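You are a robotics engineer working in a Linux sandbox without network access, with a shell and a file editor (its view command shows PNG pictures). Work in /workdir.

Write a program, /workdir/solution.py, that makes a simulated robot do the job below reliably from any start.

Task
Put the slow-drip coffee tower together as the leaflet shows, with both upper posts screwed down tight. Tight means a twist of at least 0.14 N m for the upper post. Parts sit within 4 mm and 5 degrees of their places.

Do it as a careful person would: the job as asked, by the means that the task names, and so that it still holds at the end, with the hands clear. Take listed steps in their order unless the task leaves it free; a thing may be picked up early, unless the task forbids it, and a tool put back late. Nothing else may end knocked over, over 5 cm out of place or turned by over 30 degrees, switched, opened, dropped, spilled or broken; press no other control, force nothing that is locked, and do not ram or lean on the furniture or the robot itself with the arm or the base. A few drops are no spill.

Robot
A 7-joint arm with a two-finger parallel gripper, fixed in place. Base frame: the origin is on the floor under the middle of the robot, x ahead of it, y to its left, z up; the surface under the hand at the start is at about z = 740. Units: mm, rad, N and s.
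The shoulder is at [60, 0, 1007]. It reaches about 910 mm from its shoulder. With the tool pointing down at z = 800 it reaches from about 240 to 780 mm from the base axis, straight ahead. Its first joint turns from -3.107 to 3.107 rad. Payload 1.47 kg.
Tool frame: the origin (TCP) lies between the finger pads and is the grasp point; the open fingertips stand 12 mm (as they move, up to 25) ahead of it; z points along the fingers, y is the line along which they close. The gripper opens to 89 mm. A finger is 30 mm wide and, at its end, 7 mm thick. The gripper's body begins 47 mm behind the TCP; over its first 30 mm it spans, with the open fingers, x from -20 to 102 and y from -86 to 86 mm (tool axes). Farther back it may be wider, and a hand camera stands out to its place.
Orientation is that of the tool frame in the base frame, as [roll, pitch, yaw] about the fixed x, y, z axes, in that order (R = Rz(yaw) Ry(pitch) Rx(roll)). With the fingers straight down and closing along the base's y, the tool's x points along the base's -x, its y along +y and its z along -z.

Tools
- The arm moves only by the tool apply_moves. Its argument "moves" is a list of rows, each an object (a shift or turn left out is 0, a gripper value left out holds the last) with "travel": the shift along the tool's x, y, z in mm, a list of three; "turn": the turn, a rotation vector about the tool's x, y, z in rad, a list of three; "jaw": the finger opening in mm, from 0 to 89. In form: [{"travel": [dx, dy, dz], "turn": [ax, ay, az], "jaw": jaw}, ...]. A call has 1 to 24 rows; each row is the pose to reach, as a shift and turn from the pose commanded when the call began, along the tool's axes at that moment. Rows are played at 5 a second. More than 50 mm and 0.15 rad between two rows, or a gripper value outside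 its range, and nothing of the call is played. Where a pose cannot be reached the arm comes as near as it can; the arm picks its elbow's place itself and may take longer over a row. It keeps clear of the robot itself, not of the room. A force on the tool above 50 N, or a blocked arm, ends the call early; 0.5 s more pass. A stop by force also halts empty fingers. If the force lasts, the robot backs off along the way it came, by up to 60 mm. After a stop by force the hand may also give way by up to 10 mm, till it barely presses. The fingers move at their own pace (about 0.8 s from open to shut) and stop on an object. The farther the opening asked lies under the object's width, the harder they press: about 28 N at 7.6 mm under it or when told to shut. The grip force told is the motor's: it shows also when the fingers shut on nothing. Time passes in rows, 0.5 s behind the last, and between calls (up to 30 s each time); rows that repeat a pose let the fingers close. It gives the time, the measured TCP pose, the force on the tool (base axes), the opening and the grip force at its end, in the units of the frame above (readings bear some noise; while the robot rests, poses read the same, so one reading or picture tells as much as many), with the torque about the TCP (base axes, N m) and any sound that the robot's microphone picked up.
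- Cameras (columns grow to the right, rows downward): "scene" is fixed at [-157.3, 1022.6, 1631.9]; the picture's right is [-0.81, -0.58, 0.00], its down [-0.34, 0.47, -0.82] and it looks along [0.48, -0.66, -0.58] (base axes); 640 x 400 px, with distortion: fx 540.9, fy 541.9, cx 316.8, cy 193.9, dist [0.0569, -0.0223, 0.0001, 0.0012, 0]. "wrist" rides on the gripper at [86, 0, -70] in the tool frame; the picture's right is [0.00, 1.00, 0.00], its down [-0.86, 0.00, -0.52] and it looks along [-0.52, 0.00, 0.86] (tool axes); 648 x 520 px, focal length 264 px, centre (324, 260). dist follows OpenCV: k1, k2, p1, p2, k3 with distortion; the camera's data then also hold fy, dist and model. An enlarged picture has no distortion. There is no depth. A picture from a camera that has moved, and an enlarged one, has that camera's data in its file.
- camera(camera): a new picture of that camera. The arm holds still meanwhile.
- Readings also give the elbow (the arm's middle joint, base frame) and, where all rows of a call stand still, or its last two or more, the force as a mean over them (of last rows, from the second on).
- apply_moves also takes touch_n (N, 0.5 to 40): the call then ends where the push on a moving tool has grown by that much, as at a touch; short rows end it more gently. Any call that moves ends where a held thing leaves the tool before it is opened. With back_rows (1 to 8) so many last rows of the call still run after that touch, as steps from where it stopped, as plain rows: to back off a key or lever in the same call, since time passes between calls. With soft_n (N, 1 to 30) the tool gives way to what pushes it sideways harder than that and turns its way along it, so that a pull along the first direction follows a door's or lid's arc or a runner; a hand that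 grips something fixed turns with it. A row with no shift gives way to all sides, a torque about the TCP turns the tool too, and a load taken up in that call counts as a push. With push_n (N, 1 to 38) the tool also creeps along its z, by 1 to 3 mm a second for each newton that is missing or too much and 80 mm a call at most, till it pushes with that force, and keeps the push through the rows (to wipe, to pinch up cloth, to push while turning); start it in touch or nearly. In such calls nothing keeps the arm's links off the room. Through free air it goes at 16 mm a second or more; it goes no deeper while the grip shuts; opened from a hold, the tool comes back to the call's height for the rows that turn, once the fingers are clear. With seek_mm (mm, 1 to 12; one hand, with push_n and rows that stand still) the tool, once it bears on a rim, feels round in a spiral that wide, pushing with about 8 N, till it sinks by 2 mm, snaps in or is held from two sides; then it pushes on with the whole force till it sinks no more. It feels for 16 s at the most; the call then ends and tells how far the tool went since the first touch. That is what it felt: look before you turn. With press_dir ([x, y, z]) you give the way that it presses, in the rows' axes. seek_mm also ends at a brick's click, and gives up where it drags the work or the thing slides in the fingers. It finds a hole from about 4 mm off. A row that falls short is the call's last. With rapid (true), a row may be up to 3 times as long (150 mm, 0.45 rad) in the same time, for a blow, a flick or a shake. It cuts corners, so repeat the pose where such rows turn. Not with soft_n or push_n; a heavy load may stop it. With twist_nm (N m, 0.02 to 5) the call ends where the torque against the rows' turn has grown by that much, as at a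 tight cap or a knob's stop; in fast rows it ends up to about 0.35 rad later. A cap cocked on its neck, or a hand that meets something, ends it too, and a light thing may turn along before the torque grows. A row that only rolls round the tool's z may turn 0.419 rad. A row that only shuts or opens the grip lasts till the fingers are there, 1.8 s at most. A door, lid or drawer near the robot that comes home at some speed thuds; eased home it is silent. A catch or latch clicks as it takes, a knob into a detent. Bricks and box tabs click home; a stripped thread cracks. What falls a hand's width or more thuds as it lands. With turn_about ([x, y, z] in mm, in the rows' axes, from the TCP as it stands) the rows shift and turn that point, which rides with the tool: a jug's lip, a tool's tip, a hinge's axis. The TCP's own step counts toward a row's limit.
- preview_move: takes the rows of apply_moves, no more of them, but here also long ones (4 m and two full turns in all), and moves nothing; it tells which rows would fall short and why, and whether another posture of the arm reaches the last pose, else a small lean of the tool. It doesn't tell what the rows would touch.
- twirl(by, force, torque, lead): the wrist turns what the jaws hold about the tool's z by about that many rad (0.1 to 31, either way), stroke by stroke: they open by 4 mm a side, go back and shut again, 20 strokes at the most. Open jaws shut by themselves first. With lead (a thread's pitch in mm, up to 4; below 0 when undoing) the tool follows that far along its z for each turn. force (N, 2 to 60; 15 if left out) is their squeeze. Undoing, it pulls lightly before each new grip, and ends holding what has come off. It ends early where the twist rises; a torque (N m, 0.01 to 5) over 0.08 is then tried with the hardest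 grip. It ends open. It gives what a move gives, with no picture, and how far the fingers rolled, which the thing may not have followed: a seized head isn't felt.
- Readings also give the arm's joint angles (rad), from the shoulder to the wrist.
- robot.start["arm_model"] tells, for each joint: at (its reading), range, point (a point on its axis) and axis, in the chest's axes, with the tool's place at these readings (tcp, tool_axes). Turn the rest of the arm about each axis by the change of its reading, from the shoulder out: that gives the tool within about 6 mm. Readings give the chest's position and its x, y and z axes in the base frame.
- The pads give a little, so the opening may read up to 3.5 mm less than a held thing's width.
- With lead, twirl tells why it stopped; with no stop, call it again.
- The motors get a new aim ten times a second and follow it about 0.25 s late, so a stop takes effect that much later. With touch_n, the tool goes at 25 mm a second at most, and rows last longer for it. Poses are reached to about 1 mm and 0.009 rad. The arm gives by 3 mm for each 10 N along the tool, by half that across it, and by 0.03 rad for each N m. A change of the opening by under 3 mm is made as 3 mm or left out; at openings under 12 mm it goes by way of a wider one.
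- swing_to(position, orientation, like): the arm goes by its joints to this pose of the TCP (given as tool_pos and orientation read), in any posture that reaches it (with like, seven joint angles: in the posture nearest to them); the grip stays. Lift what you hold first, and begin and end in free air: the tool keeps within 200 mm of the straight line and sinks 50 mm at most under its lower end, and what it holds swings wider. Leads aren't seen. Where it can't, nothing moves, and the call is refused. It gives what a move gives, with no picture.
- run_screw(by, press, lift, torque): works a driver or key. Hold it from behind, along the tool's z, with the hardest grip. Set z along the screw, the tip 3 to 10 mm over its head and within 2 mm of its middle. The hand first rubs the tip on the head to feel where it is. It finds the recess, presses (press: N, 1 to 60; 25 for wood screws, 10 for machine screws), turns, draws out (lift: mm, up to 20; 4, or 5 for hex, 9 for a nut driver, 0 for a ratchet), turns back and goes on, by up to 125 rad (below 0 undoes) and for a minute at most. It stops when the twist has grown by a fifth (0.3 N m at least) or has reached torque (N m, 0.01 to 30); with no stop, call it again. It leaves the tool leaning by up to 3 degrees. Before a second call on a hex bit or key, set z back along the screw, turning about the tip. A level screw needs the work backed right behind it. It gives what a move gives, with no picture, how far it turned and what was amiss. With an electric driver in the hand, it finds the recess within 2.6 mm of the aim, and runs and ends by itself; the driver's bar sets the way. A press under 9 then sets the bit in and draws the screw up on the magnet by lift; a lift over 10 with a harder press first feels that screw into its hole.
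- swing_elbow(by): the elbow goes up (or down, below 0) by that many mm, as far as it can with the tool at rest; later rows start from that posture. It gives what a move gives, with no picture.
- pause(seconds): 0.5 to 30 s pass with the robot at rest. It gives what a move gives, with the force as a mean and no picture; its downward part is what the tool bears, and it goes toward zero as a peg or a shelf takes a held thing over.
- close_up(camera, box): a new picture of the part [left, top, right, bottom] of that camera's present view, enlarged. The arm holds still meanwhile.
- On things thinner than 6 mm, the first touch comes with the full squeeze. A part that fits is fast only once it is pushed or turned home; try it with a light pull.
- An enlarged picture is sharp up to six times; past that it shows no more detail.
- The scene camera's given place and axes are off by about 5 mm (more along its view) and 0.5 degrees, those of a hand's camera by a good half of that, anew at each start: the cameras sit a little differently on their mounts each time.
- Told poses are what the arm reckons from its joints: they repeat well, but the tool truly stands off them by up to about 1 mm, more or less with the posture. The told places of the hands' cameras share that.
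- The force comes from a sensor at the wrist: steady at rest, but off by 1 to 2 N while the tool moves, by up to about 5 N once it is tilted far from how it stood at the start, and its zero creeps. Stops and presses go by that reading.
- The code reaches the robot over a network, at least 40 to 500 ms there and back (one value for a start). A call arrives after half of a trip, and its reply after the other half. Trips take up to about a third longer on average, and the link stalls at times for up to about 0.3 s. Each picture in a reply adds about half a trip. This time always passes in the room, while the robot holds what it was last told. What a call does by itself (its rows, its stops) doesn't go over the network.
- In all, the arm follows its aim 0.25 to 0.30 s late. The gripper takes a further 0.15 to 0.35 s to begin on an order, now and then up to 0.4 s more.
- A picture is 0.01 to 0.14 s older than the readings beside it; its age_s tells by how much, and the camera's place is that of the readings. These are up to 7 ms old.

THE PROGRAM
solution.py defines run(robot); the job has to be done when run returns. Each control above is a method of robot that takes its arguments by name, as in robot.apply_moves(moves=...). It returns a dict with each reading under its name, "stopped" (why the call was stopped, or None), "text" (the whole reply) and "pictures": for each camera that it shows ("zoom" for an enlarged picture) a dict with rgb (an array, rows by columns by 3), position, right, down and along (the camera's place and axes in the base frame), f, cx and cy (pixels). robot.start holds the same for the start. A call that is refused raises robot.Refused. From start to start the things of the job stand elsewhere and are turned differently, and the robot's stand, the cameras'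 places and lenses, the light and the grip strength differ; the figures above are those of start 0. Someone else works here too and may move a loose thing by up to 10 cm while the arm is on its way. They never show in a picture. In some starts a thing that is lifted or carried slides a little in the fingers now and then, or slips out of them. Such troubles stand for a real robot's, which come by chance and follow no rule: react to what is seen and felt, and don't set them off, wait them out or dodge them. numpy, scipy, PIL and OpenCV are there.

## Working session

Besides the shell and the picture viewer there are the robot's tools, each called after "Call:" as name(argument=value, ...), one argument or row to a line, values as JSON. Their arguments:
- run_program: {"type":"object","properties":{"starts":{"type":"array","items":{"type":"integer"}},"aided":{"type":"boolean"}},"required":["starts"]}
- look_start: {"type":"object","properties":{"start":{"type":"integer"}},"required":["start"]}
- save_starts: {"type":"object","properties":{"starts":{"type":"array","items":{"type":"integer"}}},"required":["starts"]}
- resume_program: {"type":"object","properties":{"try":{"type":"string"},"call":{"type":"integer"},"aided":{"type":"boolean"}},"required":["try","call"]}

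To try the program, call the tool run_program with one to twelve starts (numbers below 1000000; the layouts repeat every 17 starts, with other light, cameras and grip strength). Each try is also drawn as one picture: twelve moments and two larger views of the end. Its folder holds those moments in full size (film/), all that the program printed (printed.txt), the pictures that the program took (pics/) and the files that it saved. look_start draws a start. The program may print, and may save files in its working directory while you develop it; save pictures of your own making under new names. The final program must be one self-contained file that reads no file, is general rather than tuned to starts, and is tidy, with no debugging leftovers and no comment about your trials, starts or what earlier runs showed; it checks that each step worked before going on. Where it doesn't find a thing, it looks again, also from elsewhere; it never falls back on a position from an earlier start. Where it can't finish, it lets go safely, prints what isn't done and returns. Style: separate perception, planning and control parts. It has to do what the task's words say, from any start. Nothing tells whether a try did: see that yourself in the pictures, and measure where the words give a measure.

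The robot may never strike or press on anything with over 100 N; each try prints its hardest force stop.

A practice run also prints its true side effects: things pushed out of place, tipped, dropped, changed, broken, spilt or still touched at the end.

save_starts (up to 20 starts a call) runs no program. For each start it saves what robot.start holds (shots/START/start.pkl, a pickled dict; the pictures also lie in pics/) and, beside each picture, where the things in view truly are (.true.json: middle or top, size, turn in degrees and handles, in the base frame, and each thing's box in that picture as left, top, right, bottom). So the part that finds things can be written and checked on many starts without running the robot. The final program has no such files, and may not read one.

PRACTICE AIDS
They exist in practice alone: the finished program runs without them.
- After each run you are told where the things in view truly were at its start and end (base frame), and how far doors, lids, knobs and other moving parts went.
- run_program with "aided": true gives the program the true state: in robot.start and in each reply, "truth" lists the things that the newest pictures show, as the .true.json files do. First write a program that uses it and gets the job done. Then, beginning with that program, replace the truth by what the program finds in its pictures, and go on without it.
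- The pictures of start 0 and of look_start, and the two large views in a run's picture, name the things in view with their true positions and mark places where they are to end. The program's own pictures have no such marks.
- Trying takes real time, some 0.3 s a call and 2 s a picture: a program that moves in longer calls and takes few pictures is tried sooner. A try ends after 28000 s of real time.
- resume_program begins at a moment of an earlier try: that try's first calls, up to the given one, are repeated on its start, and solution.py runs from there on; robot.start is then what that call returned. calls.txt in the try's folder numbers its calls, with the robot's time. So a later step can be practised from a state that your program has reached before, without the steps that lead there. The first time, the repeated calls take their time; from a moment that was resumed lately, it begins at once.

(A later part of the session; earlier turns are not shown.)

```bash
cd /workdir; cat src/8_job.py
```

```text
# ======================================================================================
# The job
# ======================================================================================

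TIGHTENING_TORQUE, POST_OPENING = 0.22, 36.0
FELT_WITHIN = 2.0                       # of its place, a part has to be felt to bear
HOVER = 7.0                             # over a seat, before a part goes in
SHUT = 3.0                              # the opening with nothing in the fingers
PADS_GIVE = (-2.0, 4.5)                 # how much less than a held part's width the opening may be
ALL_ROUND = np.array([1.15, 2.45, -2.45, -1.15])    # bearings to look at something from
MOST_TRIES = 9                          # at any one step of the leaflet


class Job:
    def __init__(self, robot):
        self.arm, self.kinematics, self.place = Arm(robot), Kinematics(robot.start), Workplace()
        self.camera, self.planner = Camera(robot, self.arm), Planner(self.kinematics)
        self.hold, self.taken_from, self.focus = None, None, None
        self.has_bearings, self.tight = False, set()

    # ---- getting about

    def body(self):
        """Points on the hand and on what it holds, in the tool frame."""
        hand = hand_points(round(self.arm.opening))
        return np.vstack([hand, self.hold.points]) if self.hold else hand

    def go(self, goal):
        """Takes the hand, with what it holds, over everything in the way to a pose."""
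        route = self.planner.route(self.arm.aim, goal, self.body(), self.place.terrain())
        if route is None:
            raise OutOfReach("there is no clear way for the hand")
        self.arm.follow(route.out)
        for leg in route.legs:
            self.arm.travel(leg)
        if route.down and self.arm.feel(route.down):
            raise Trouble("the hand met something on its way down")

    def carry_toward(self, goal):
        """Carries the held part low over the table for as much of the way as it can, so that it can't fall far."""
        terrain = self.place.terrain()
        inward = self.planner.inward(self.arm.aim, self.body(), terrain)
        if inward and self.arm.feel(inward):
            raise Trouble(f"a {self.hold.kind.name} has slipped or met something")
        tool = self.planner.low_stop(self.arm.aim, goal, self.body(), terrain)
        if tool is not None:
            with suppress(OutOfReach):
                self.go(tool)

    def high_above(self, angle):
        """A pose for a wide view in that direction from the robot, and the spot that it looks at."""
        foot = self.kinematics.shoulder * [1, 1, 0] + NOMINAL_TABLE * UP
        target = foot + 540 * level(angle)
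        return self.planner.aimed(foot + 440 * level(angle) + 540 * UP, target, self.camera.mount), target

    def swing(self, tool):
        """Takes the hand, which is high up already, to another such pose from whatever posture the arm is in."""
        if not self.arm.swing(tool, self.kinematics.solve(tool)):
            self.arm.unwind()
            self.arm.follow([tool])

    def withdraw(self):
        """Takes the hand up and away from everything."""
        tool = self.high_above(np.clip(heading(self.arm.tool[:3, 3] - self.kinematics.shoulder), -1.6, 1.6))[0]
        try:
            self.go(tool)
        except Trouble:
            self.arm.feel([shifted(self.arm.aim, max(0, tool[2, 3] - 60 - self.arm.aim[2, 3]) * UP)], touch=10)
            self.swing(tool)

    # ---- looking

    def overview(self, headings):
        """Whole pictures from high above."""
        views = []
        for angle in np.radians(headings):
            tool, target = self.high_above(angle)
            if views:
                self.arm.follow([tool])
            else:
                self.swing(tool)
            views.append(self.camera.whole(target))
        return views

    def look_round(self, points, bearings, distance, border):
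        """Pictures of these points from several sides."""
        views, target = [], (points.min(0) + points.max(0)) / 2
        if (self.arm.tool[:3, 3] - target) @ np.cross(UP, target) < 0:
            bearings = bearings[::-1]
        for bearing in bearings:
            tool = self.planner.vantage(target, bearing, distance, self.camera.mount, self.body(), self.place.terrain())
            if tool is not None:
                with suppress(OutOfReach):
                    self.go(tool)
                    views.append(self.camera.close_up(points, border))
        return views

    def look_at(self, thing, tool, stiffness, last=None):
        """Refits a thing from two close pictures, taken with the hand near this pose and turned like it."""
        views, others = [], self.place.near(thing)
        for lookout in self.planner.lookouts(tool, self.body(), self.hold, thing, self.camera.sight_from,
                                             self.place.terrain(), others, last):
            self.go(lookout)
            views.append(self.camera.close_up(thing.points, 15))
            if self.hold:
                views[-1].mask(Thing(self.hold.kind, self.arm.tool @ self.hold.frame))
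        seen = measure(thing, views, others, stiffness)
        if seen is None:
            self.focus = thing.middle
            if thing in self.place.loose:
                self.place.strike(thing)
            raise Trouble(f"a {thing.kind.name} is not where it was")
        return seen

    def get_bearings(self):
        """Finds the table, the base and the boards, and calibrates the camera on the base."""
        place, wide = self.place, []
        place.loose, place.boards = [], []
        for headings in ((-25, 0, 25, 50, 75), (62, 37, 12, -12, -37, -62)):
            wide += self.overview(headings)
            place.table = Table(wide)
            bases = place.table.find(BASE, 1, wide, [])
            if bases:
                break
        else:
            raise Trouble("the base is nowhere to be seen")
        place.base, views = bases[0], []
        for spin in (-2.2, -0.75, 0.75, 2.2):
            axes = rotation((heading(place.base.middle) + spin) * UP) @ rotation(np.pi * X)
            self.go(pose(place.base.frame[:3, 3] + 235 * UP, axes))
            views.append(self.camera.close_up(place.base.points, 12))
        views += self.look_round(place.base.points, (1.5, np.pi, -1.5), 270, 12) + wide
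        place.base = calibrate(place.base, views)[0]
        place.base, self.camera.correction = calibrate(place.base, views, self.feel_plate() - PLATE)
        place.table.height = place.base.frame[2, 3]
        place.table.trace(wide)
        place.loose = place.table.find(SHELF, 2, wide, [place.base])
        boards = [place.table.board_under(shelf, wide) for shelf in place.loose]
        place.boards = [board for board in boards if board.score > 0.6 * FOUND]
        self.has_bearings = True

    def feel_plate(self):
        """The height of the base's plate, from a light touch with the shut fingers."""
        base = self.place.base.frame
        across = base[:3, 1] * np.sign(base[:3, 1] @ base[:3, 3])
        tool = pose(base[:3, 3] + (PLATE + fingertip(0)) * UP, rotation(heading(across) * UP) @ rotation(np.pi * X))
        self.arm.jaw(0)
        self.go(shifted(tool, 8 * UP))
        touched = self.arm.feel([shifted(tool, -8 * UP)], 1.0, 4)
        height = self.arm.tool[2, 3] - fingertip(0)
        self.arm.feel([shifted(self.arm.aim, 20 * UP)])
        if not touched:
            raise Trouble("the base's plate is not where it was seen")
        return height

    def look_over(self, zones, turn=0.0):
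        """Pictures of these circles on the table from all round."""
        views = []
        for middle, radius in sorted(zones, key=lambda zone: heading(zone[0])):
            area = circle(radius, self.place.table.height + 15, 50)[0] + middle * [1, 1, 0]
            views += self.look_round(area, ALL_ROUND + turn, 140 + 1.3 * radius, 0)
        return views

    def look_at_tower(self):
        points = np.vstack([thing.points[::20] for thing in (self.place.base, *self.place.placed.values())])
        return self.look_round(points, (1.0, 2.0, np.pi, -2.0, -1.0), 330, 20)

    def rounds(self):
        """Ever wider sets of views, each with the spots to search first in it and the least score for a find."""
        place = self.place
        usual = [(zone.middle - 15 * place.table.back, 230) for zone in (place.base, *place.boards)]
        seats = [place.seat(step)[:3, 3] for step in self.pending()[:1]]
        if self.focus is not None and place.is_over_tower(self.focus):
            yield self.look_at_tower() + self.look_over([(self.focus, 160)]), seats, FOUND
        elif self.focus is not None:
            yield self.look_over([(self.focus, 160)]), (), FOUND
        yield self.look_over(usual), (), FOUND
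        if place.placed:
            yield self.look_at_tower(), seats + place.perches(), FOUND
        yield self.look_over(place.table.zones(), 0.4), (), GLIMPSED
        yield self.look_over(usual, -0.5), (), GLIMPSED

    def survey(self):
        """Looks over the work area till every part has been found."""
        for views, hints, least in self.rounds():
            self.place.review(views, hints, least)
            self.look_closer(views)
            if not any(map(self.place.missing, PARTS)):
                break
        self.focus = None
        self.place.table.refuted.clear()

    def look_closer(self, views):
        """Has a close look at each part that these views have shown only faintly."""
        visited = []
        for _ in range(10):
            for part in [part for part in self.place.loose if part.is_faint and part not in visited][:1]:
                visited.append(part)
                close_views = self.look_round(part.points, ALL_ROUND, 200 + part.kind.shape.radius, 35)
                self.place.verify(part, close_views, views)

    # ---- handling parts

    def take(self, part, transfer):
        hold, tool, opening, tuck = transfer.hold, transfer.pick.tool, transfer.pick.opening, transfer.pick.tuck
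        depth = max(hold.depth, tuck)
        self.arm.jaw(opening)
        seen = self.look_at(part, shifted(backed_off(tool, tuck), hold.depth * UP), FREE, backed_off(tool, depth + 12))
        motion, part.frame = seen.frame @ inverse(part.frame), seen.frame
        tool, self.focus = motion @ tool, part.middle
        if np.linalg.norm(turn_of(motion)) > 0.4:
            raise Trouble(f"a {part.kind.name} lies otherwise than it seemed to")
        try:
            self.grip(part, hold, Stance(tool, opening, tuck=tuck))
        except Trouble:
            self.planner.failed.append(tool)
            self.let_go(opening, depth)
            raise
        self.place.loose.remove(part)
        self.taken_from = part.frame

    def grip(self, part, hold, stance):
        """Slides the open fingers onto a part, shuts them and lifts it."""
        arm, tool, tuck = self.arm, stance.tool, stance.tuck
        if arm.feel([backed_off(tool, max(hold.depth, tuck)), tool]):
            if arm.off_by(tool) > 4:
                raise Trouble(f"the fingers met something beside a {part.kind.name}")
            arm.play([backed_off(arm.aim, 1.5)])
        grasped = inverse(arm.tool) @ part.frame
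        arm.jaw(0)
        if not PADS_GIVE[0] < hold.width - arm.opening < PADS_GIVE[1]:
            raise Trouble(f"the fingers have not closed on a {part.kind.name} as they should")
        self.hold = Hold(part.kind, shifted(grasped, -apply(grasped, part.kind.shape.middle)[1] * Y), hold.width)
        way_out = [shifted(backed_off(arm.aim, back), rise * UP) for back, rise in ((0, 4), (tuck, 4), (tuck, LIFT))]
        if arm.feel(way_out if tuck else way_out[2:], touch=15):
            raise Trouble(f"a {part.kind.name} could not be lifted")

    def holding(self):
        return self.hold is not None and self.arm.opening > SHUT

    def let_go(self, opening, depth):
        self.hold = None
        self.arm.jaw(opening)
        self.arm.feel([backed_off(self.arm.aim, depth + 12)])

    def check_hold(self, least=0.0):
        """Sees how the part sits in the fingers now, with at least that score once it has slid; tells if it has."""
        hold = self.hold
        if not self.holding():
            raise Trouble(f"a {hold.kind.name} has slipped out of the fingers")
        guesses = [Thing(hold.kind, self.arm.tool @ frame) for frame in (hold.frame, *hold.former)]
        seen = refit_in_hand(guesses, self.camera.close_up(np.vstack([guess.points for guess in guesses]), 22))
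        slid = bool(seen.off_by(guesses[0]) > 2.5)
        former = hold.former + (hold.frame,) * slid
        self.hold = Hold(hold.kind, inverse(self.arm.tool) @ seen.frame, hold.width, former=former)
        if seen.score < (least if former else least / 2):
            raise Trouble(f"it is not plain how a {hold.kind.name} sits in the fingers")
        return slid

    def line_up(self, step, stance):
        """Brings the held part over its seat, as both are now seen; gives the stance with the part at home."""
        place, above = self.place, (step.kind.entry + HOVER) * UP
        seen = self.look_at(place.landmark(step), shifted(stance.tool, above), LEVEL)
        place.go_by(step, seen)
        for look in range(5):
            if self.check_hold(least=0.5):
                stance = self.planner.stance(place.seat(step), self.hold, place.terrain(), above[2])
                if stance is None:
                    raise Trouble(f"a {step.kind.name} has slid too far in the fingers")
            elif look:
                break
            self.go(shifted(self.hold.tool_for(place.seat(step), stance.tool), above))
        stance = Stance(self.hold.tool_for(place.seat(step), stance.tool), stance.opening)
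        self.arm.feel([shifted(stance.tool, above)])
        return stance

    def put(self, step, stance):
        """Seats the held part, and sees that it sits right."""
        place, allowance = self.place, FELT_WITHIN + THREAD_LENGTH * (step.kind is POST)
        for push in (10.0, 16.0, 25.0):
            stance = self.line_up(step, stance)
            short = self.arm.lower(stance.tool)
            if short > allowance and self.holding():
                short = self.arm.lower(stance.tool, push if short < step.kind.entry - FELT_WITHIN else 9.0)
            if short > allowance and self.holding():
                short = self.arm.seek(stance.tool, push)
            if short < allowance and self.holding():
                break
            self.arm.feel([shifted(self.arm.aim, (step.kind.entry + HOVER) * UP)], touch=15)
        else:
            raise Trouble(f"a {step.kind.name} does not go into its place")
        part = Thing(step.kind, place.seat(step))
        place.loose.append(part)
        self.focus = part.middle
        self.let_go(stance.opening, self.hold.depth)
        seen = refine(part, [self.camera.close_up(part.points, 12)], RESTING, place.near(part), CLOSE_REACHES)
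        if seen.score < FOUND or not place.is_seated(step, seen):
            raise Trouble(f"a {step.kind.name} does not sit right")
        place.loose.remove(part)
        place.placed[step] = part

    def set_down(self, frame, stance):
        """Sets the held part down off the tower, and finds out how it has come to rest."""
        self.go(shifted(self.hold.tool_for(frame, stance.tool), LIFT * UP))
        self.check_hold()
        home = self.hold.tool_for(frame, stance.tool)
        self.arm.feel([shifted(home, LIFT * UP)])
        if self.arm.lower(home) > 8 and self.hold.kind.spout and frame[2, 2] > 0.99:
            self.arm.seek(home, 10.0)
        part = Thing(self.hold.kind, self.arm.tool @ self.hold.frame)
        self.place.loose.append(part)
        self.focus = part.middle
        self.let_go(stance.opening, self.hold.depth)

    def clearing(self, parts, seat):
        """The part to set aside, with the way to do it: one of these, to lie more handily, or one that hems them in."""
        place, planner = self.place, self.planner
        for part in parts:
            if not place.burdens(part):
                yield part, planner.removal(part, place.berths(part), place.terrain(part), seat)
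        for part in parts:
            gaps = {other: other.distance(part.probes).min() for other in place.loose if other is not part}
            neighbours = sorted((other for other in gaps if gaps[other] < 90), key=gaps.get)
            if neighbours and planner.can_grasp(part, place.terrain(part, *neighbours)):
                neighbours.sort(key=lambda other: not planner.can_grasp(part, place.terrain(part, other)))
            else:
                neighbours = []
            for other in place.burdens(part) + neighbours:
                if not place.burdens(other):
                    berths = [berth for berth in place.berths(other) if part.distance(berth[:3, 3]) > 70]
                    yield other, planner.removal(other, berths, place.terrain(other))

    def nudge(self, part, path):
        """Pushes a part lightly with the shut fingers, and comes back the same way."""
        entry, start, end = path
        self.arm.jaw(0)
        self.go(entry)
        self.focus = part.middle + (end - start)[:3, 3]
        if not self.arm.feel([start], touch=4):
            self.arm.feel([end], 3.0, 4)
            self.arm.feel([start])
        self.arm.feel([entry])

    def make_room(self, parts, seat=None):
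        """Frees one of these parts by setting something aside or pushing it into the open; tells whether it could."""
        for mover, transfer in self.clearing(parts, seat):
            if transfer:
                self.take(mover, transfer)
                self.set_down(transfer.seat, transfer.place)
                return True
        for part in parts:
            path = self.planner.dislodging(part, self.place.terrain(part))
            if path:
                self.nudge(part, path)
                return True
        return False

    def fit(self, step):
        """Takes a part of the step's kind to its seat, or makes room for that."""
        place, seat = self.place, self.place.seat(step)
        blockers, parts = place.blockers(step), [part for part in place.loose if part.kind is step.kind]
        if not parts:
            raise Trouble(f"no {step.kind.name} is to be found")
        for part in sorted(parts, key=lambda part: np.linalg.norm(part.middle - seat[:3, 3])):
            place.table.yield_to(part)
            if not place.burdens(part) and blockers in ([], [part]):
                transfer = self.planner.transfer(part, seat, place.terrain(part))
                if transfer:
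                    self.take(part, transfer)
                    self.carry_toward(transfer.place.tool)
                    return self.put(step, transfer.place)
            if step.kind is SHELF and len(parts) > 1 and self.make_room([part], seat):    # while the tower is low
                return self.survey()
        if not self.make_room(blockers or parts, None if blockers else seat):
            raise Trouble(f"no {(blockers or parts)[0].kind.name} can be reached")
        return self.survey()

    def tighten(self, step):
        """Screws an upper post down till it takes the torque, and sees that it has come down on the shelf."""
        place, post = self.place, self.place.placed[step]
        tool = self.planner.over_post(place.seat(step))
        if tool is None:
            raise Trouble("a post is too far off to be turned")
        self.focus = post.middle
        self.arm.jaw(POST_OPENING)
        self.go(tool)
        resists = any("twist" in (self.arm.twirl(
            by=31.0, force=15.0, torque=TIGHTENING_TORQUE, lead=THREAD_PITCH)["stopped"] or "") for _ in range(8))
        self.arm.jaw(POST_OPENING)
        self.arm.unwind()
        seen = self.look_at(post, self.arm.aim, STANDING)
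        if not resists or (seen.frame - place.seat(step))[2, 3] > SEATED_WITHIN:
            raise Trouble("a post is not screwed down")
        self.tight.add(step)

    # ---- the whole

    def pending(self):
        self.tight &= set(self.place.placed)
        return [step for step in self.place.steps
                if step not in (self.tight if step.kind is POST else self.place.placed)]

    def empty_hand(self):
        """Sets down whatever is held: where it came from, in the open or, failing that, on what is under it."""
        if self.hold:
            self.arm.jaw(0)
        try:
            if self.holding():
                terrain, held = self.place.terrain(), Thing(self.hold.kind, self.arm.tool @ self.hold.frame)
                for frame in [self.taken_from] + self.place.berths(held):
                    stance = self.planner.stance(frame, self.hold, terrain, LIFT)
                    if stance:
                        return self.set_down(frame, stance)
        except Trouble as trouble:
            self.report(trouble)
        if self.holding():
            self.arm.feel([shifted(self.arm.aim, -400 * UP)], touch=4)
            self.let_go(self.hold.width + 12, self.hold.depth)
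        if self.hold:
            self.hold, self.focus = None, self.arm.tool[:3, 3]
        return None

    def take_stock(self):
        """Empties the hand and finds out how things lie now."""
        self.empty_hand()
        if self.place.base:
            self.withdraw()
        if not self.has_bearings:
            self.get_bearings()
        self.survey()

    def assemble(self):
        """Works through the leaflet, taking stock anew after each trouble."""
        tries, informed = Counter(), False
        while self.pending() and tries[self.pending()[0]] < MOST_TRIES:
            tries[self.pending()[0]] += 1
            try:
                if not informed:
                    self.take_stock()
                informed = True
                for step in self.pending()[:1]:
                    if step in self.place.placed:
                        self.tighten(step)
                    else:
                        self.fit(step)
                if not self.pending():
                    self.place.review(self.look_at_tower())
            except (Trouble, self.arm.robot.Refused) as trouble:
                self.report(trouble)
                informed = False

    def finish(self):
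        """Leaves the hand empty and clear of everything."""
        try:
            self.empty_hand()
            if self.place.base:
                self.withdraw()
        except (Trouble, self.arm.robot.Refused) as trouble:
            self.report(trouble)

    def report(self, trouble):
        print(f"Trouble: {trouble}.")


def run(robot):
    job = Job(robot)
    job.assemble()
    job.finish()
    pending = job.pending()
    print("Not done: " + ", ".join(step.kind.name for step in pending) if pending else "The tower is complete.")
```

```bash
cd /workdir; cat src/4_scene.py src/5_workplace.py
```

```text
# ======================================================================================
# Perception: finding things on the table
# ======================================================================================

NOMINAL_TABLE = 740.0
NEIGHBOURS_HEIGHT = 125.0               # furniture beside the table is taken to rise so far above it
LEAFLET_SLOPE, LEAFLET_HEIGHT = 1.5, 260.0
CLOSE_REACHES = (4, 3, 2, 1, 0.7)
PLAN_CELL = 4.5
FLOOR_PLAN = PLAN_CELL * lattice(np.arange(-20, 240), np.arange(-170, 220), [0.0]).reshape(260, 390, 3)


def plan_cells(points, fineness=1):
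    """Indices into the floor plan, or into one whose cells are so many times finer."""
    whole = (fineness * ((points[..., :2] - FLOOR_PLAN[0, 0, :2]) / PLAN_CELL + 0.5)).astype(int)
    whole = np.clip(whole, 0, fineness * np.array(FLOOR_PLAN.shape[:2]) - 1)
    return whole[..., 0], whole[..., 1]


def disc(radius):
    return cv2.getStructuringElement(cv2.MORPH_ELLIPSE, (2 * round(radius) + 1,) * 2)


def all_round(tilt, step):
    """Rotations that tilt the z axis so far, in directions about a step apart."""
    count = max(1, int(np.ceil(2 * np.pi * np.sin(tilt) / step - 0.01)))
    return [axes_along(np.sin(tilt) * level(2 * np.pi * k / count) + np.cos(tilt) * UP) for k in range(count)]


@cache
def attitudes_of(kind):
    """The ways in which a thing may lie, in groups, each with how likely it is."""
    if not kind.round:
        return [([rotation(yaw * UP) for yaw in np.arange(0, np.pi, 0.04)], 1.0)]
    groups = {(0,): 1.0, (15, 30): 0.3, (45, 60, 75, 90, 105): 0.25, (125, 150, 180): 0.1}
    step = min(0.27, 8 / kind.shape.radius)
    return [([axes for tilt in np.radians(tilts) for axes in all_round(tilt, step)], odds)
            for tilts, odds in groups.items()]


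def stood_up(thing, foot):
    """The thing set upright on the spot, with its foot at that height."""
    axes = np.eye(3) if thing.kind.round else rotation(heading(thing.frame[:3, 0]) * UP)
    offset = axes @ thing.kind.shape.middle
    return Thing(thing.kind, pose([*(thing.middle - offset)[:2], foot], axes))


def foreground(things, kind):
    """The things, but for the flat ones against which that kind stands out."""
    return [thing for thing in things if thing.kind not in BOARDS and (thing.kind is not BASE or kind is CYLINDER)]


def nearest_views(views, thing, others=()):
    """The four best of the views that show a good part of a thing."""
    views = [view for view in views if view.shows(thing.probes, others).mean() > 0.3]
    return sorted(views, key=lambda view: np.linalg.norm(view.aim - thing.middle))[:4]


def lengthwise(fit, views, others):
    """The fit or, if the pictures bear that out better, a long thing slid along itself or a lying one end over end."""
    if not fit.kind.round:
        slides = lattice(spread(-15, 15, 1.5), spread(-3, 3, 1.5), [0]) @ fit.frame[:3, :3].T
        guesses = [Thing(fit.kind, fit.frame @ pose(far * X)) for far in range(-120, 121, 30) if fit.kind.grips]
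    else:
        slides = spread(-0.5, 0.5, 1.5 / fit.kind.shape.radius)[:, None] * fit.kind.shape.radius * fit.axis
        guesses = [fit.turned(rotation(np.pi * unit(np.cross(UP, fit.axis))))] * bool(abs(fit.axis[2]) < 0.7)
    rivals = [refine(sweep(guess, views, slides, others), views, FREE, others, CLOSE_REACHES) for guess in guesses]
    return best_of([fit] + rivals, fit, 0.03)


def turned_about(fit, views, others):
    """The fit or, if it leaves doubt and close views bear that out better, a round part in another attitude."""
    if fit.score > BEYOND_DOUBT or not fit.kind.round:
        return fit
    shifts = lattice(*3 * [spread(-12, 12, 2.4)])
    guesses = ranked(sweep(fit.turned(axes @ fit.frame[:3, :3].T), views, shifts)
                     for attitudes, _ in attitudes_of(fit.kind) for axes in attitudes)
    return best_of([fit] + [refit(guess, views, others) for guess in guesses[:3]], fit, 0.06)


def refit(thing, views, others, stiffness=FREE):
    """A thing refitted near where it was, and upright unless the pictures speak against that."""
    stiffness = stiffness if thing.kind.grips else LEVEL
    seen = refine(thing, views, stiffness, others, CLOSE_REACHES)
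    if seen.score < PLAINLY_FOUND:
        is_upright = thing.kind.round and thing.axis[2] > 0.99
        yaws = [0] if is_upright else np.array([0, -1, 1, -2, 2]) * (0.08 if stiffness is FREE else 0.025)
        shifts = lattice(*2 * [spread(-8, 8, 1.5)], [0])
        nearby = best_of([sweep(thing.turned(rotation(yaw * UP)), views, shifts, others) for yaw in yaws])
        seen = best_of([seen, refine(nearby, views, stiffness, others, CLOSE_REACHES[1:])], seen, 0.05)
    if stiffness is not FREE:
        return seen
    seen = lengthwise(seen, views, others)
    if seen.axis[2] < np.cos(0.12):
        return seen
    upright = refine(seen.turned(axes_along(seen.axis).T), views, STANDING, others, CLOSE_REACHES[-3:])
    return best_of([upright, seen], upright, 0.06)


def bears_out(seen, thing):
    """Whether a fit is good enough; one that stays where the thing was needs less to go on."""
    return seen.score > FOUND * (0.75 if seen.off_by(thing) < 3.5 else 1)


def measure(thing, views, others, stiffness):
    """A thing refitted from close views; None if one that should show it there doesn't."""
    views = [view for view in views if view.outline(thing, 120, others)[2].sum() > 15]
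    if not views:
        return None
    seen = refit(thing, views, others, stiffness)
    if stiffness is FREE:
        seen = turned_about(seen, views, others)
    scores = [refine(seen, [view], FIXED, others, (1,)).score for view in views]
    return seen if bears_out(seen, thing) and min(scores) > 0.5 * FOUND else None


def confirm(thing, views, others):
    """Refits a thing in place if these views show it well; tells whether it is still there."""
    views = nearest_views(views, thing, others)
    if len(views) < 2:
        return True
    seen = refit(thing, views, others)
    if not bears_out(seen, thing):
        return False
    thing.frame, thing.score = seen.frame, max(thing.score, seen.score)
    return True


def calibrate(base, views, felt_height=None):
    """Finds how the camera sits on its mount, and the base's pose, from pictures of the base from all round."""
    base, correction, stiffness = Thing(base.kind, base.frame), np.eye(4), 1e-3 * np.eye(10)
    if felt_height:
        base.frame, stiffness[2, 2] = stood_up(base, felt_height).frame, 1e9
    for reach in (9, 6, 4, 3, 2, 1.5, 1, 1):
        rows = []
        for view in views:
            view.stand_at(view.told @ correction)
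            points, tangents, weights = view.outline(base, 300)
            across, offsets, sure = view.offsets(points, tangents, reach)
            rows.append((np.c_[across, np.cross(points - base.middle, across)[:, 2], -across @ view.frame[:3, :3],
                               np.cross(across, points - view.eye) @ view.frame[:3, :3]], offsets, sure * weights))
        slopes, offsets, weights = map(np.concatenate, zip(*rows))
        change = robust_step(slopes, offsets, weights, reach, stiffness, np.zeros(10))
        base.frame = pose(base.frame[:3, 3] + change[:3], rotation(change[3] * UP) @ base.frame[:3, :3])
        correction = correction @ pose(change[4:7], rotation(change[7:]))
    for view in views:
        view.stand_at(view.told @ correction)
    return base, correction


class Table:
    """The table top as the views show it, and the search for things on it."""

    def __init__(self, views):
        self.height, self.refuted = NOMINAL_TABLE, []
        ahead = FLOOR_PLAN[(np.abs(np.linalg.norm(FLOOR_PLAN, axis=2) - 550) < 130)] + self.height * UP
        tones = np.vstack([view.tones[view.cells(view.project(ahead[view.shows(ahead)]))] for view in views])
        self.tone = np.median(tones[tones[:, 0] > np.percentile(tones[:, 0], 90) - 0.4], 0)
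        self.trace(views)

    def plan_of(self, colour, views, height=0.0, area=None, others=()):
        """The colour's share in each cell of the floor plan at that height, and how many views show the cell."""
        area = np.ones(FLOOR_PLAN.shape[:2], bool) if area is None else area
        points = FLOOR_PLAN[area] + (self.height + height) * UP
        share, count = np.zeros((2, *area.shape), np.float32)
        for view in views:
            tint, shown = view.tint(colour, self.tone).copy(), view.shows(points)
            for other in others:
                for piece in other.pieces:
                    view.paint_out(tint, piece)
            share[area] += tint[view.cells(view.project(points))] * shown
            count[area] += shown
        return share / np.maximum(count, 1), count

    def trace(self, views):
        """Outlines the table top, and the leaflet that stands at its back."""
        wood = cv2.morphologyEx(np.uint8(self.plan_of("wood", views)[0] > 0.7), cv2.MORPH_OPEN, disc(2))
        outline = max(cv2.findContours(wood, cv2.RETR_EXTERNAL, cv2.CHAIN_APPROX_SIMPLE)[0], key=cv2.contourArea)
        hull = cv2.approxPolyDP(cv2.convexHull(outline), 1.0, True)
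        self.top = cv2.fillConvexPoly(np.zeros_like(wood), hull, 1) > 0
        corners = FLOOR_PLAN[hull[:, 0, 1], hull[:, 0, 0]]
        sides = np.roll(corners, -1, 0) - corners
        front = np.argmax(np.linalg.norm(sides, axis=1) / np.linalg.norm(corners + sides / 2, axis=1))
        self.back = unit(np.cross(sides[front], UP))
        self.back *= np.sign(self.back @ corners[front])
        robot = np.int32([[np.argmin(np.abs(FLOOR_PLAN[0, :, 1])) + k, 0] for k in (-60, 60)])[:, None]
        free = cv2.fillConvexPoly(np.zeros_like(wood), cv2.convexHull(np.vstack([hull, robot])), 1)
        self.surroundings = NEIGHBOURS_HEIGHT * (1.0 - cv2.dilate(free, disc(2)))
        self.ground = cv2.dilate(np.uint8(self.top), disc(4)) > 0    # where something may have come to lie
        paper = cv2.morphologyEx(np.uint8(self.plan_of("steel", views)[0] > 0.5), cv2.MORPH_CLOSE, disc(2))
        depth, side = FLOOR_PLAN @ self.back, FLOOR_PLAN @ np.cross(UP, self.back)
        for blob in cv2.findContours(paper, cv2.RETR_EXTERNAL, cv2.CHAIN_APPROX_NONE)[0]:
            cells = blob[:, 0, 1], blob[:, 0, 0]
            if np.ptp(side[cells]) > 100 and depth[cells].min() > corners[front] @ self.back + 250:
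                ramp = np.clip(LEAFLET_SLOPE * (depth - depth[cells].min() + 6), 0, LEAFLET_HEIGHT)
                ramp *= (side > side[cells].min() - 15) & (side < side[cells].max() + 15)
                self.surroundings = np.maximum(self.surroundings, ramp)
                self.ground &= ramp < 15

    @cached_property
    def margins(self):
        """How far each cell of the floor plan is inside the table's edge."""
        return PLAN_CELL * cv2.distanceTransform(np.uint8(self.top), cv2.DIST_L2, 3)

    def yield_to(self, part):
        """Moves the surroundings back a little if a part has been seen to lie within them."""
        cells = plan_cells(part.middle + 0.7 * (part.points - part.middle))
        for _ in range(3):
            if (self.surroundings[cells] == NEIGHBOURS_HEIGHT).any():
                self.surroundings = cv2.erode(self.surroundings, disc(1))

    def zones(self):
        """Circles, as (middle, radius), that together cover the table as far as the arm reaches."""
        cells = FLOOR_PLAN[self.top & self.ground & (np.linalg.norm(FLOOR_PLAN, axis=2) < 880)]
        strips = np.array_split(cells[np.argsort(cells @ np.cross(UP, self.back))], 4)
        halves = [half for strip in strips for half in np.array_split(strip[np.argsort(strip @ self.back)], 2)]
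        return [(half.mean(0), 200) for half in halves]

    def outline_seeds(self, kind, views, others):
        """Spots where the outline of an upright thing of that kind meets edges, each with its votes."""
        shifts, fits = lattice(*2 * [spread(-5 * PLAN_CELL, 5 * PLAN_CELL, 2.5)], (0, BOARD_TOP / 2, BOARD_TOP)), []
        for spot in FLOOR_PLAN[::10, ::10][self.ground[::10, ::10]]:
            guess = Thing(kind, pose(spot + self.height * UP))
            fits.append(sweep(guess, nearest_views(views, guess), shifts))
        return [(fit.middle * [1, 1, 0], fit.score) for fit in fits
                if fit.score > 0.1 and all(other.distance(fit.middle) > 15 for other in others)]

    def colour_seeds(self, kind, views, others):
        """Spots in the colour of that kind of thing, each with its votes; strips along the border don't count."""
        size = min(kind.shape.radius, 28 if kind.round else np.inf) / PLAN_CELL
        area, votes = self.ground, np.zeros(self.top.shape, np.float32)
        for height in {kind.shape.middle[2] * kind.round + 5, 15}:
            share, seen = self.plan_of(kind.colour, views, height, area, others)
            share = cv2.morphologyEx(np.where(area, share ** 2, 1), cv2.MORPH_TOPHAT, disc(20))
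            votes = np.maximum(votes, cv2.GaussianBlur(share * np.minimum(seen / 2, 1), (0, 0), 0.45 * size))
        peaks = (votes == cv2.dilate(votes, disc(0.6 * size))) & (votes > 0.02)
        return list(zip(FLOOR_PLAN[peaks], votes[peaks]))

    def seeds(self, kind, count, views, others):
        """The likeliest spots for that kind of thing: so many by its colour and, for glass, as many by its outline."""
        others, seeds = foreground(others, kind), []
        for seeder in [self.outline_seeds] * (kind.colour == "glass") + [self.colour_seeds]:
            enough = len(seeds) + count
            for spot, votes in sorted(seeder(kind, views, others), key=lambda seed: -seed[1]):
                if len(seeds) < enough and all(np.linalg.norm(spot - known) > 10 for known, _ in seeds):
                    seeds.append((spot, votes))
        return seeds

    def propped(self, kind, spot, views, others):
        """The middle of the long body of that kind's colour round a spot, and the attitudes that lie along it."""
        spot = spot * [1, 1, 0]
        area, body = self.top & (np.linalg.norm(FLOOR_PLAN - spot, axis=2) < 200), [spot + [X, -X]]
        for height in range(4, 220, 9):
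            share, seen = self.plan_of(kind.colour, views, height, area, foreground(others, kind))
            body.append(FLOOR_PLAN[share * np.minimum(seen / 3, 1) > 0.7] + height * UP)
        along, middle = cv2.fitLine(np.float32(np.vstack(body)), cv2.DIST_WELSCH, 30, 0.1, 0.01).reshape(2, 3)
        angles = lattice(spread(-np.pi / 2, np.pi / 2, 0.2), spread(-0.06, 0.06, 0.06) - np.arcsin(along[2]),
                         spread(-0.04, 0.04, 0.04) + heading(along))
        return middle * [1, 1, 0], Rotation.from_euler("xyz", angles).as_matrix()

    def search(self, kind, spot, views, attitudes, others):
        """The best fit near a spot, from first guesses in these attitudes."""
        sunk = 0 if self.top[plan_cells(spot)] else 10    # into the gap beside the table
        floor = spot[2] - 4 if spot[2] > self.height + 25 else self.height - sunk
        spot, span = np.r_[spot[:2], floor + 20], 8 + 0.22 * kind.shape.radius
        others = [other for other in others if other.looms_over(spot, 150)]
        views = sorted(views, key=lambda view: np.linalg.norm(view.aim - spot) - 1e4 * view.shows(spot[None])[0])[:4]
        step = max(2.5, 1.8 / np.mean([view.scale for view in views]), span / 12)
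        tints, guesses = [view.tint(kind.colour, self.tone) for view in views], []
        for axes in attitudes:
            rests = kind.rests if axes[2, 2] > 0.999 else (0, 3.5, 7, 10, 14, 18)
            guess = Thing(kind, pose(axes=axes))
            guess.frame = shifted(guess.frame, [*(spot - guess.middle)[:2], floor - guess.points[:, 2].min()])
            shifts = lattice(spread(-span, span, step), spread(-span, span, step), rests)
            guesses.append(sweep(guess, views, shifts, others if len(attitudes) == 1 else (), tints))
        guesses = ranked(guesses)[:4 if kind.round else 20]
        fits = [refine(guess, views, FREE if kind.grips else STANDING, others, (1.5 * step, step, 1.5, 1))
                for guess in guesses if guess is guesses[0] or guess.score > 0.78 * guesses[0].score]
        fits = [self.settled(lengthwise(fit, views, others), views, others) for fit in ranked(fits)[:4]]
        return best_of([self.judged(fit, views, others) for fit in fits])

    def settled(self, fit, views, others):
        """The fit, or the thing upright on what is under it where the pictures bear that out about as well."""
        options = [fit]
        for rest in fit.kind.rests:
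            if fit.axis[2] > 0.97 and abs(fit.frame[2, 3] - self.height - rest) < 5:
                options.append(refine(stood_up(fit, self.height + rest), views, RESTING, others, (2, 1)))
                options[-1].score += 0.04
        return best_of(options)

    def judged(self, fit, views, others):
        """The fit, marked down where its colour is wrong, it was barely seen or it could not lie so."""
        inside = fit.points[::7]
        shown = [view.shows(inside, others) for view in views]
        shares = [view.tint(fit.kind.colour, self.tone)[view.cells(view.project(inside))][seen]
                  for view, seen in zip(views, shown)]
        fit.score *= min(1.0, (0.85 if fit.kind.colour == "glass" else 0.4) + 2 * np.concatenate(shares + [[0]]).mean())
        heights = fit.points[:, 2] - self.height
        gaps = [np.where(self.top[plan_cells(fit.points)], heights, np.abs(heights))]
        gaps += [other.distance(fit.points) for other in others]
        doubts = [sum(seen.mean() > 0.3 for seen in shown) < 2,
                  fit.kind.round and min(gap.min() for gap in gaps) > 3,
                  any(np.mean(gap < -2.5) > 0.03 for gap in gaps)]
        doubts += [1 + (other.kind is fit.kind) for other in others if np.linalg.norm(other.middle - fit.middle) < 12]
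        doubts += [other.kind is fit.kind and np.abs(other.points - fit.points).mean() < 3 for other in self.refuted]
        fit.score *= 0.65 ** sum(doubts)
        return fit

    def find(self, kind, wanted, views, others, hints=(), least=FOUND):
        """Up to so many things of that kind, apart from those that are known; the hints are tried first.

        The longer the search goes on, the fainter the finds that it is content with, down to the least score.
        """
        seeds, found = [(hint, 1.0) for hint in hints] + self.seeds(kind, 14, views, others), []
        searches = [(votes * odds, spot, attitudes) for spot, votes in seeds for attitudes, odds in attitudes_of(kind)]
        if kind is SHELF:
            searches += [(votes / 2, *self.propped(kind, spot, views, others)) for spot, votes in seeds[:4]]
        for done, (_, spot, attitudes) in enumerate(sorted(searches, key=lambda search: -search[0])):
            if sum(thing.score > max(PLAINLY_FOUND - 0.004 * done, FOUND + 0.05) for thing in found) >= wanted:
                break
            if all(thing.score < PLAINLY_FOUND or np.linalg.norm((thing.middle - spot)[:2]) > kind.shape.radius * 0.7
                   for thing in found):
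                fit = self.search(kind, spot, views, attitudes, others)
                rivals = [thing for thing in found if np.mean(thing.distance(fit.points) < 1.5) > 0.1]
                if fit.score > max([least] + [rival.score for rival in rivals]):
                    found = [thing for thing in found if thing not in rivals] + [fit]
        return ranked(found)[:wanted]

    def board_under(self, shelf, views):
        """The parts board that a shelf lies on."""
        along = shelf.frame[:3, 0] * np.sign(shelf.frame[:3, 1] @ self.back)
        frame = pose([*shelf.frame[:2, 3], self.height], rotation(heading(along) * UP))
        return best_of([refine(Thing(kind, frame), views, RESTING, [shelf]) for kind in BOARDS])


# ======================================================================================
# Perception: keeping track of the workplace
# ======================================================================================

SEATED_WITHIN, UPRIGHT_WITHIN = 3.0, np.radians(4)
PLAY = 2.2                              # of a part in its seat


class Workplace:
    """What is known to be where."""

    def __init__(self):
        self.steps, self.table, self.base = leaflet(), None, None
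        self.boards, self.loose, self.placed = [], [], {}

    def things(self, *but):
        return [thing for thing in (self.base, *self.boards, *self.loose, *self.placed.values())
                if thing is not None and thing not in but]

    def near(self, thing):
        """The things round this one, except those that it is made up of."""
        return [other for other in self.things(thing) if other.looms_over(thing.middle, 130 + thing.kind.shape.radius)
                and not (thing.kind is STAND and np.median(thing.distance(other.probes)) < 2)]

    def terrain(self, *but):
        return Terrain(self.table, self.things(*but))

    def missing(self, kind):
        return 2 - sum(thing.kind is kind for thing in self.things())

    def bearer(self, step):
        return self.placed.get(step.support, self.base)

    def landmark(self, step):
        """What to go by in finding the step's seat: its bearer, and with the base the posts once both are on."""
        posts = sum(part.kind is POST for part in self.placed.values())
        return Thing(STAND, self.base.frame) if posts == 2 and step.support is None else self.bearer(step)

    def seat(self, step):
        """Where the step's part belongs, going by what bears it."""
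        along, height = (step.support.along, step.support.height) if step.support in self.placed else (0, 0)
        return self.bearer(step).frame @ pose([step.along - along, 0, step.height - height])

    def is_seated(self, step, part, slack=1, aside=1):
        """Whether a part is in the step's seat, by bounds that are so many times as wide: all of them, or sideways."""
        off = np.linalg.norm((part.middle - Thing(step.kind, self.seat(step)).middle) / [aside, aside, 1])
        return (off < slack * SEATED_WITHIN + THREAD_LENGTH * (step.kind is POST)
                and angle_between(part.axis, UP) < slack * UPRIGHT_WITHIN)

    def burdens(self, part):
        """The loose parts that lie on this one."""
        return [other for other in self.loose if other is not part and other.middle[2] > part.middle[2]
                and part.distance(other.points - 3 * UP).min() < min(0, part.distance(other.points).min() - 1)]

    def blockers(self, step):
        """The loose parts that lie in the step's seat or over it."""
        seated = Thing(step.kind, self.seat(step)).points[::3]
        way = np.vstack([seated + rise * UP for rise in (2, 12, 22, 32)])
        return [part for part in self.loose if part.distance(way).min() < -1]

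    def berths(self, part):
        """Poses to set a part aside in, the handiest first: upright, tipped to right itself, lying, or as it is."""
        kind, berths = part.kind, []
        for board, (x, y) in product(self.boards if kind.spout else (), HOLDERS):
            holder = Thing(kind, board.frame @ pose([BOARDS[board.kind] * x, y, HOLDER_TOP - kind.entry]))
            if all(other.distance(holder.middle) > 55 for other in self.loose if other is not part):
                berths.append(holder.frame)
        terrain, attitudes = self.terrain(part), []
        spot = terrain.open_spot()
        tilts = sorted({0, kind.rights_from / 2, kind.rights_from}) * (not kind.spout) + [90, 120] * kind.round
        for tilt in np.radians(tilts):
            yaws = heading(spot) + np.radians([90, -90, 135, -135, 180, 0] if tilt or not kind.round else [0])
            attitudes += [rotation(yaw * UP) @ rotation(tilt * (Y if kind.round else X)) for yaw in yaws]
        for axes in attitudes + [part.frame[:3, :3]]:
            thing = Thing(kind, pose(axes=axes))
            thing.frame = shifted(thing.frame, spot - [*thing.middle[:2], thing.points[:, 2].min()])
            berths += [thing.frame] * bool(terrain.room(thing.points + 5 * UP))
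        return berths

    def move_tower(self, frame):
        if frame[:3, 0] @ self.base.frame[:3, 0] < 0:
            frame = frame @ turned(np.pi * UP)
        motion = level_with(frame, self.base.frame) @ inverse(self.base.frame)
        for thing in (self.base, *self.placed.values()):
            thing.frame = motion @ thing.frame

    def go_by(self, step, landmark):
        """Takes in where the step's landmark has been seen; beyond a part's play, the whole tower has moved."""
        known = self.landmark(step)
        seen = Thing(known.kind, level_with(landmark.frame, known.frame))
        if step.support is None or seen.off_by(known) > PLAY:
            self.move_tower(seen.frame @ inverse(known.frame) @ self.base.frame)
        self.bearer(step).frame = seen.frame

    def is_built_in(self, step):
        """Whether another part rests on the step's, or a shelf lies over it."""
        return any(later.support is step or (later.kind is SHELF and later.height > step.height)
                   for later in self.placed)

    def is_over_tower(self, spot):
        height = spot[2] - self.table.height
        return height > 60 and self.base.distance(spot - height * UP) < 60

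    def has_left_its_seat(self, step, views):
        """Whether the views speak plainly against a placed part being where it was put."""
        part = self.placed[step]
        others = self.near(part)
        views = nearest_views(views, part, others)
        if len(views) < 2 or self.is_built_in(step):
            return False
        there, seen = refine(part, views, FIXED, others, (2, 1)), refit(part, views, others)
        if self.is_seated(step, seen, slack=2) or np.linalg.norm(seen.middle - part.middle) < SEATED_WITHIN:
            return seen.score < 0.6 * FOUND
        return there.score < 0.5 * FOUND or seen.score > max(FOUND, there.score + 0.1)

    def perches(self):
        """Spots on the tower on which a fallen part may have come to lie."""
        spots = []
        for step, part in self.placed.items():
            top = part.kind.shape.points[:, 2].max()
            if part.kind is SHELF:
                spots += [*apply(part.frame, lattice(spread(-110, 110, 22), (-11, 11), [top]))]
            elif not any(later.support is step for later in self.placed):
                spots += [*apply(part.frame, lattice([0], [0], spread(max(0, top - 30), top - 5, 15)))]
        return spots[::-1]

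    def review(self, views, hints=(), least=FOUND):
        """Brings all this up to date from new views: refits what is there, strikes what is gone and seeks it."""
        base = Thing(BASE, self.base.frame)
        for base in [base] if confirm(base, views, self.near(self.base)) else self.table.find(BASE, 1, views, []):
            self.move_tower(base.frame)
        for board in self.boards:
            confirm(board, views, self.near(board))
        for step in reversed(self.steps):
            if step in self.placed and self.has_left_its_seat(step, views):
                self.loose.append(self.placed.pop(step))
        lost = [part for part in self.loose if not confirm(part, views, self.near(part))]
        self.loose = [part for part in self.loose if part not in lost]
        for kind in filter(self.missing, PARTS):
            self.look_for(kind, views, [part.footing for part in lost if part.kind is kind] + [*hints], least)
        self.count_seated()

    def count_seated(self):
        """Counts the loose parts that have been seen in their seats as placed."""
        for step, part in product(self.steps, self.loose):
            is_open = step not in self.placed and step.support in (None, *self.placed)
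            if is_open and part.kind is step.kind and part.score > 0 and self.is_seated(step, part, aside=2):
                self.loose.remove(part)
                self.placed[step] = Thing(step.kind, self.seat(step))

    def strike(self, part):
        self.loose.remove(part)
        self.table.refuted.append(part)

    def verify(self, part, close_views, views):
        """Strikes a faintly seen part unless closer views bear it out, and seeks another in its stead."""
        others = self.near(part)
        seen, close_views = part, nearest_views(close_views, part, others)
        if len(close_views) > 1:
            seen = turned_about(refit(part, close_views, others), close_views, others)
            singly = [refine(seen, [view], NEARLY_FIXED, others, (3, 2, 1)).score for view in close_views]
            seen.score = max(seen.score, np.median(singly))
            seen = self.table.judged(seen, close_views, others)
        if seen.score > FOUND + 0.05 * (seen is not part):
            part.frame, part.score = seen.frame, BEYOND_DOUBT
        else:
            self.strike(part)
            self.look_for(part.kind, close_views + views, [part.footing], FOUND)
        self.count_seated()

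    def look_for(self, kind, views, spots, least):
        """Looks for the missing parts of a kind, first at these spots."""
        if kind is POST:
            pegs = [apply(board.frame, np.array([BOARDS[board.kind] * PEG[0], PEG[1], 0])) for board in self.boards]
            spots += [peg for peg in pegs if all(thing.distance(peg + 50 * UP) > 0 for thing in self.loose)]
        found = self.table.find(kind, self.missing(kind), views, self.things(), spots, least)
        self.loose += found
        if kind is SHELF and len(self.boards) < 2:
            boards = [self.table.board_under(shelf, views) for shelf in found]
            self.boards += [board for board in boards if board.score > 0.6 * FOUND]
```

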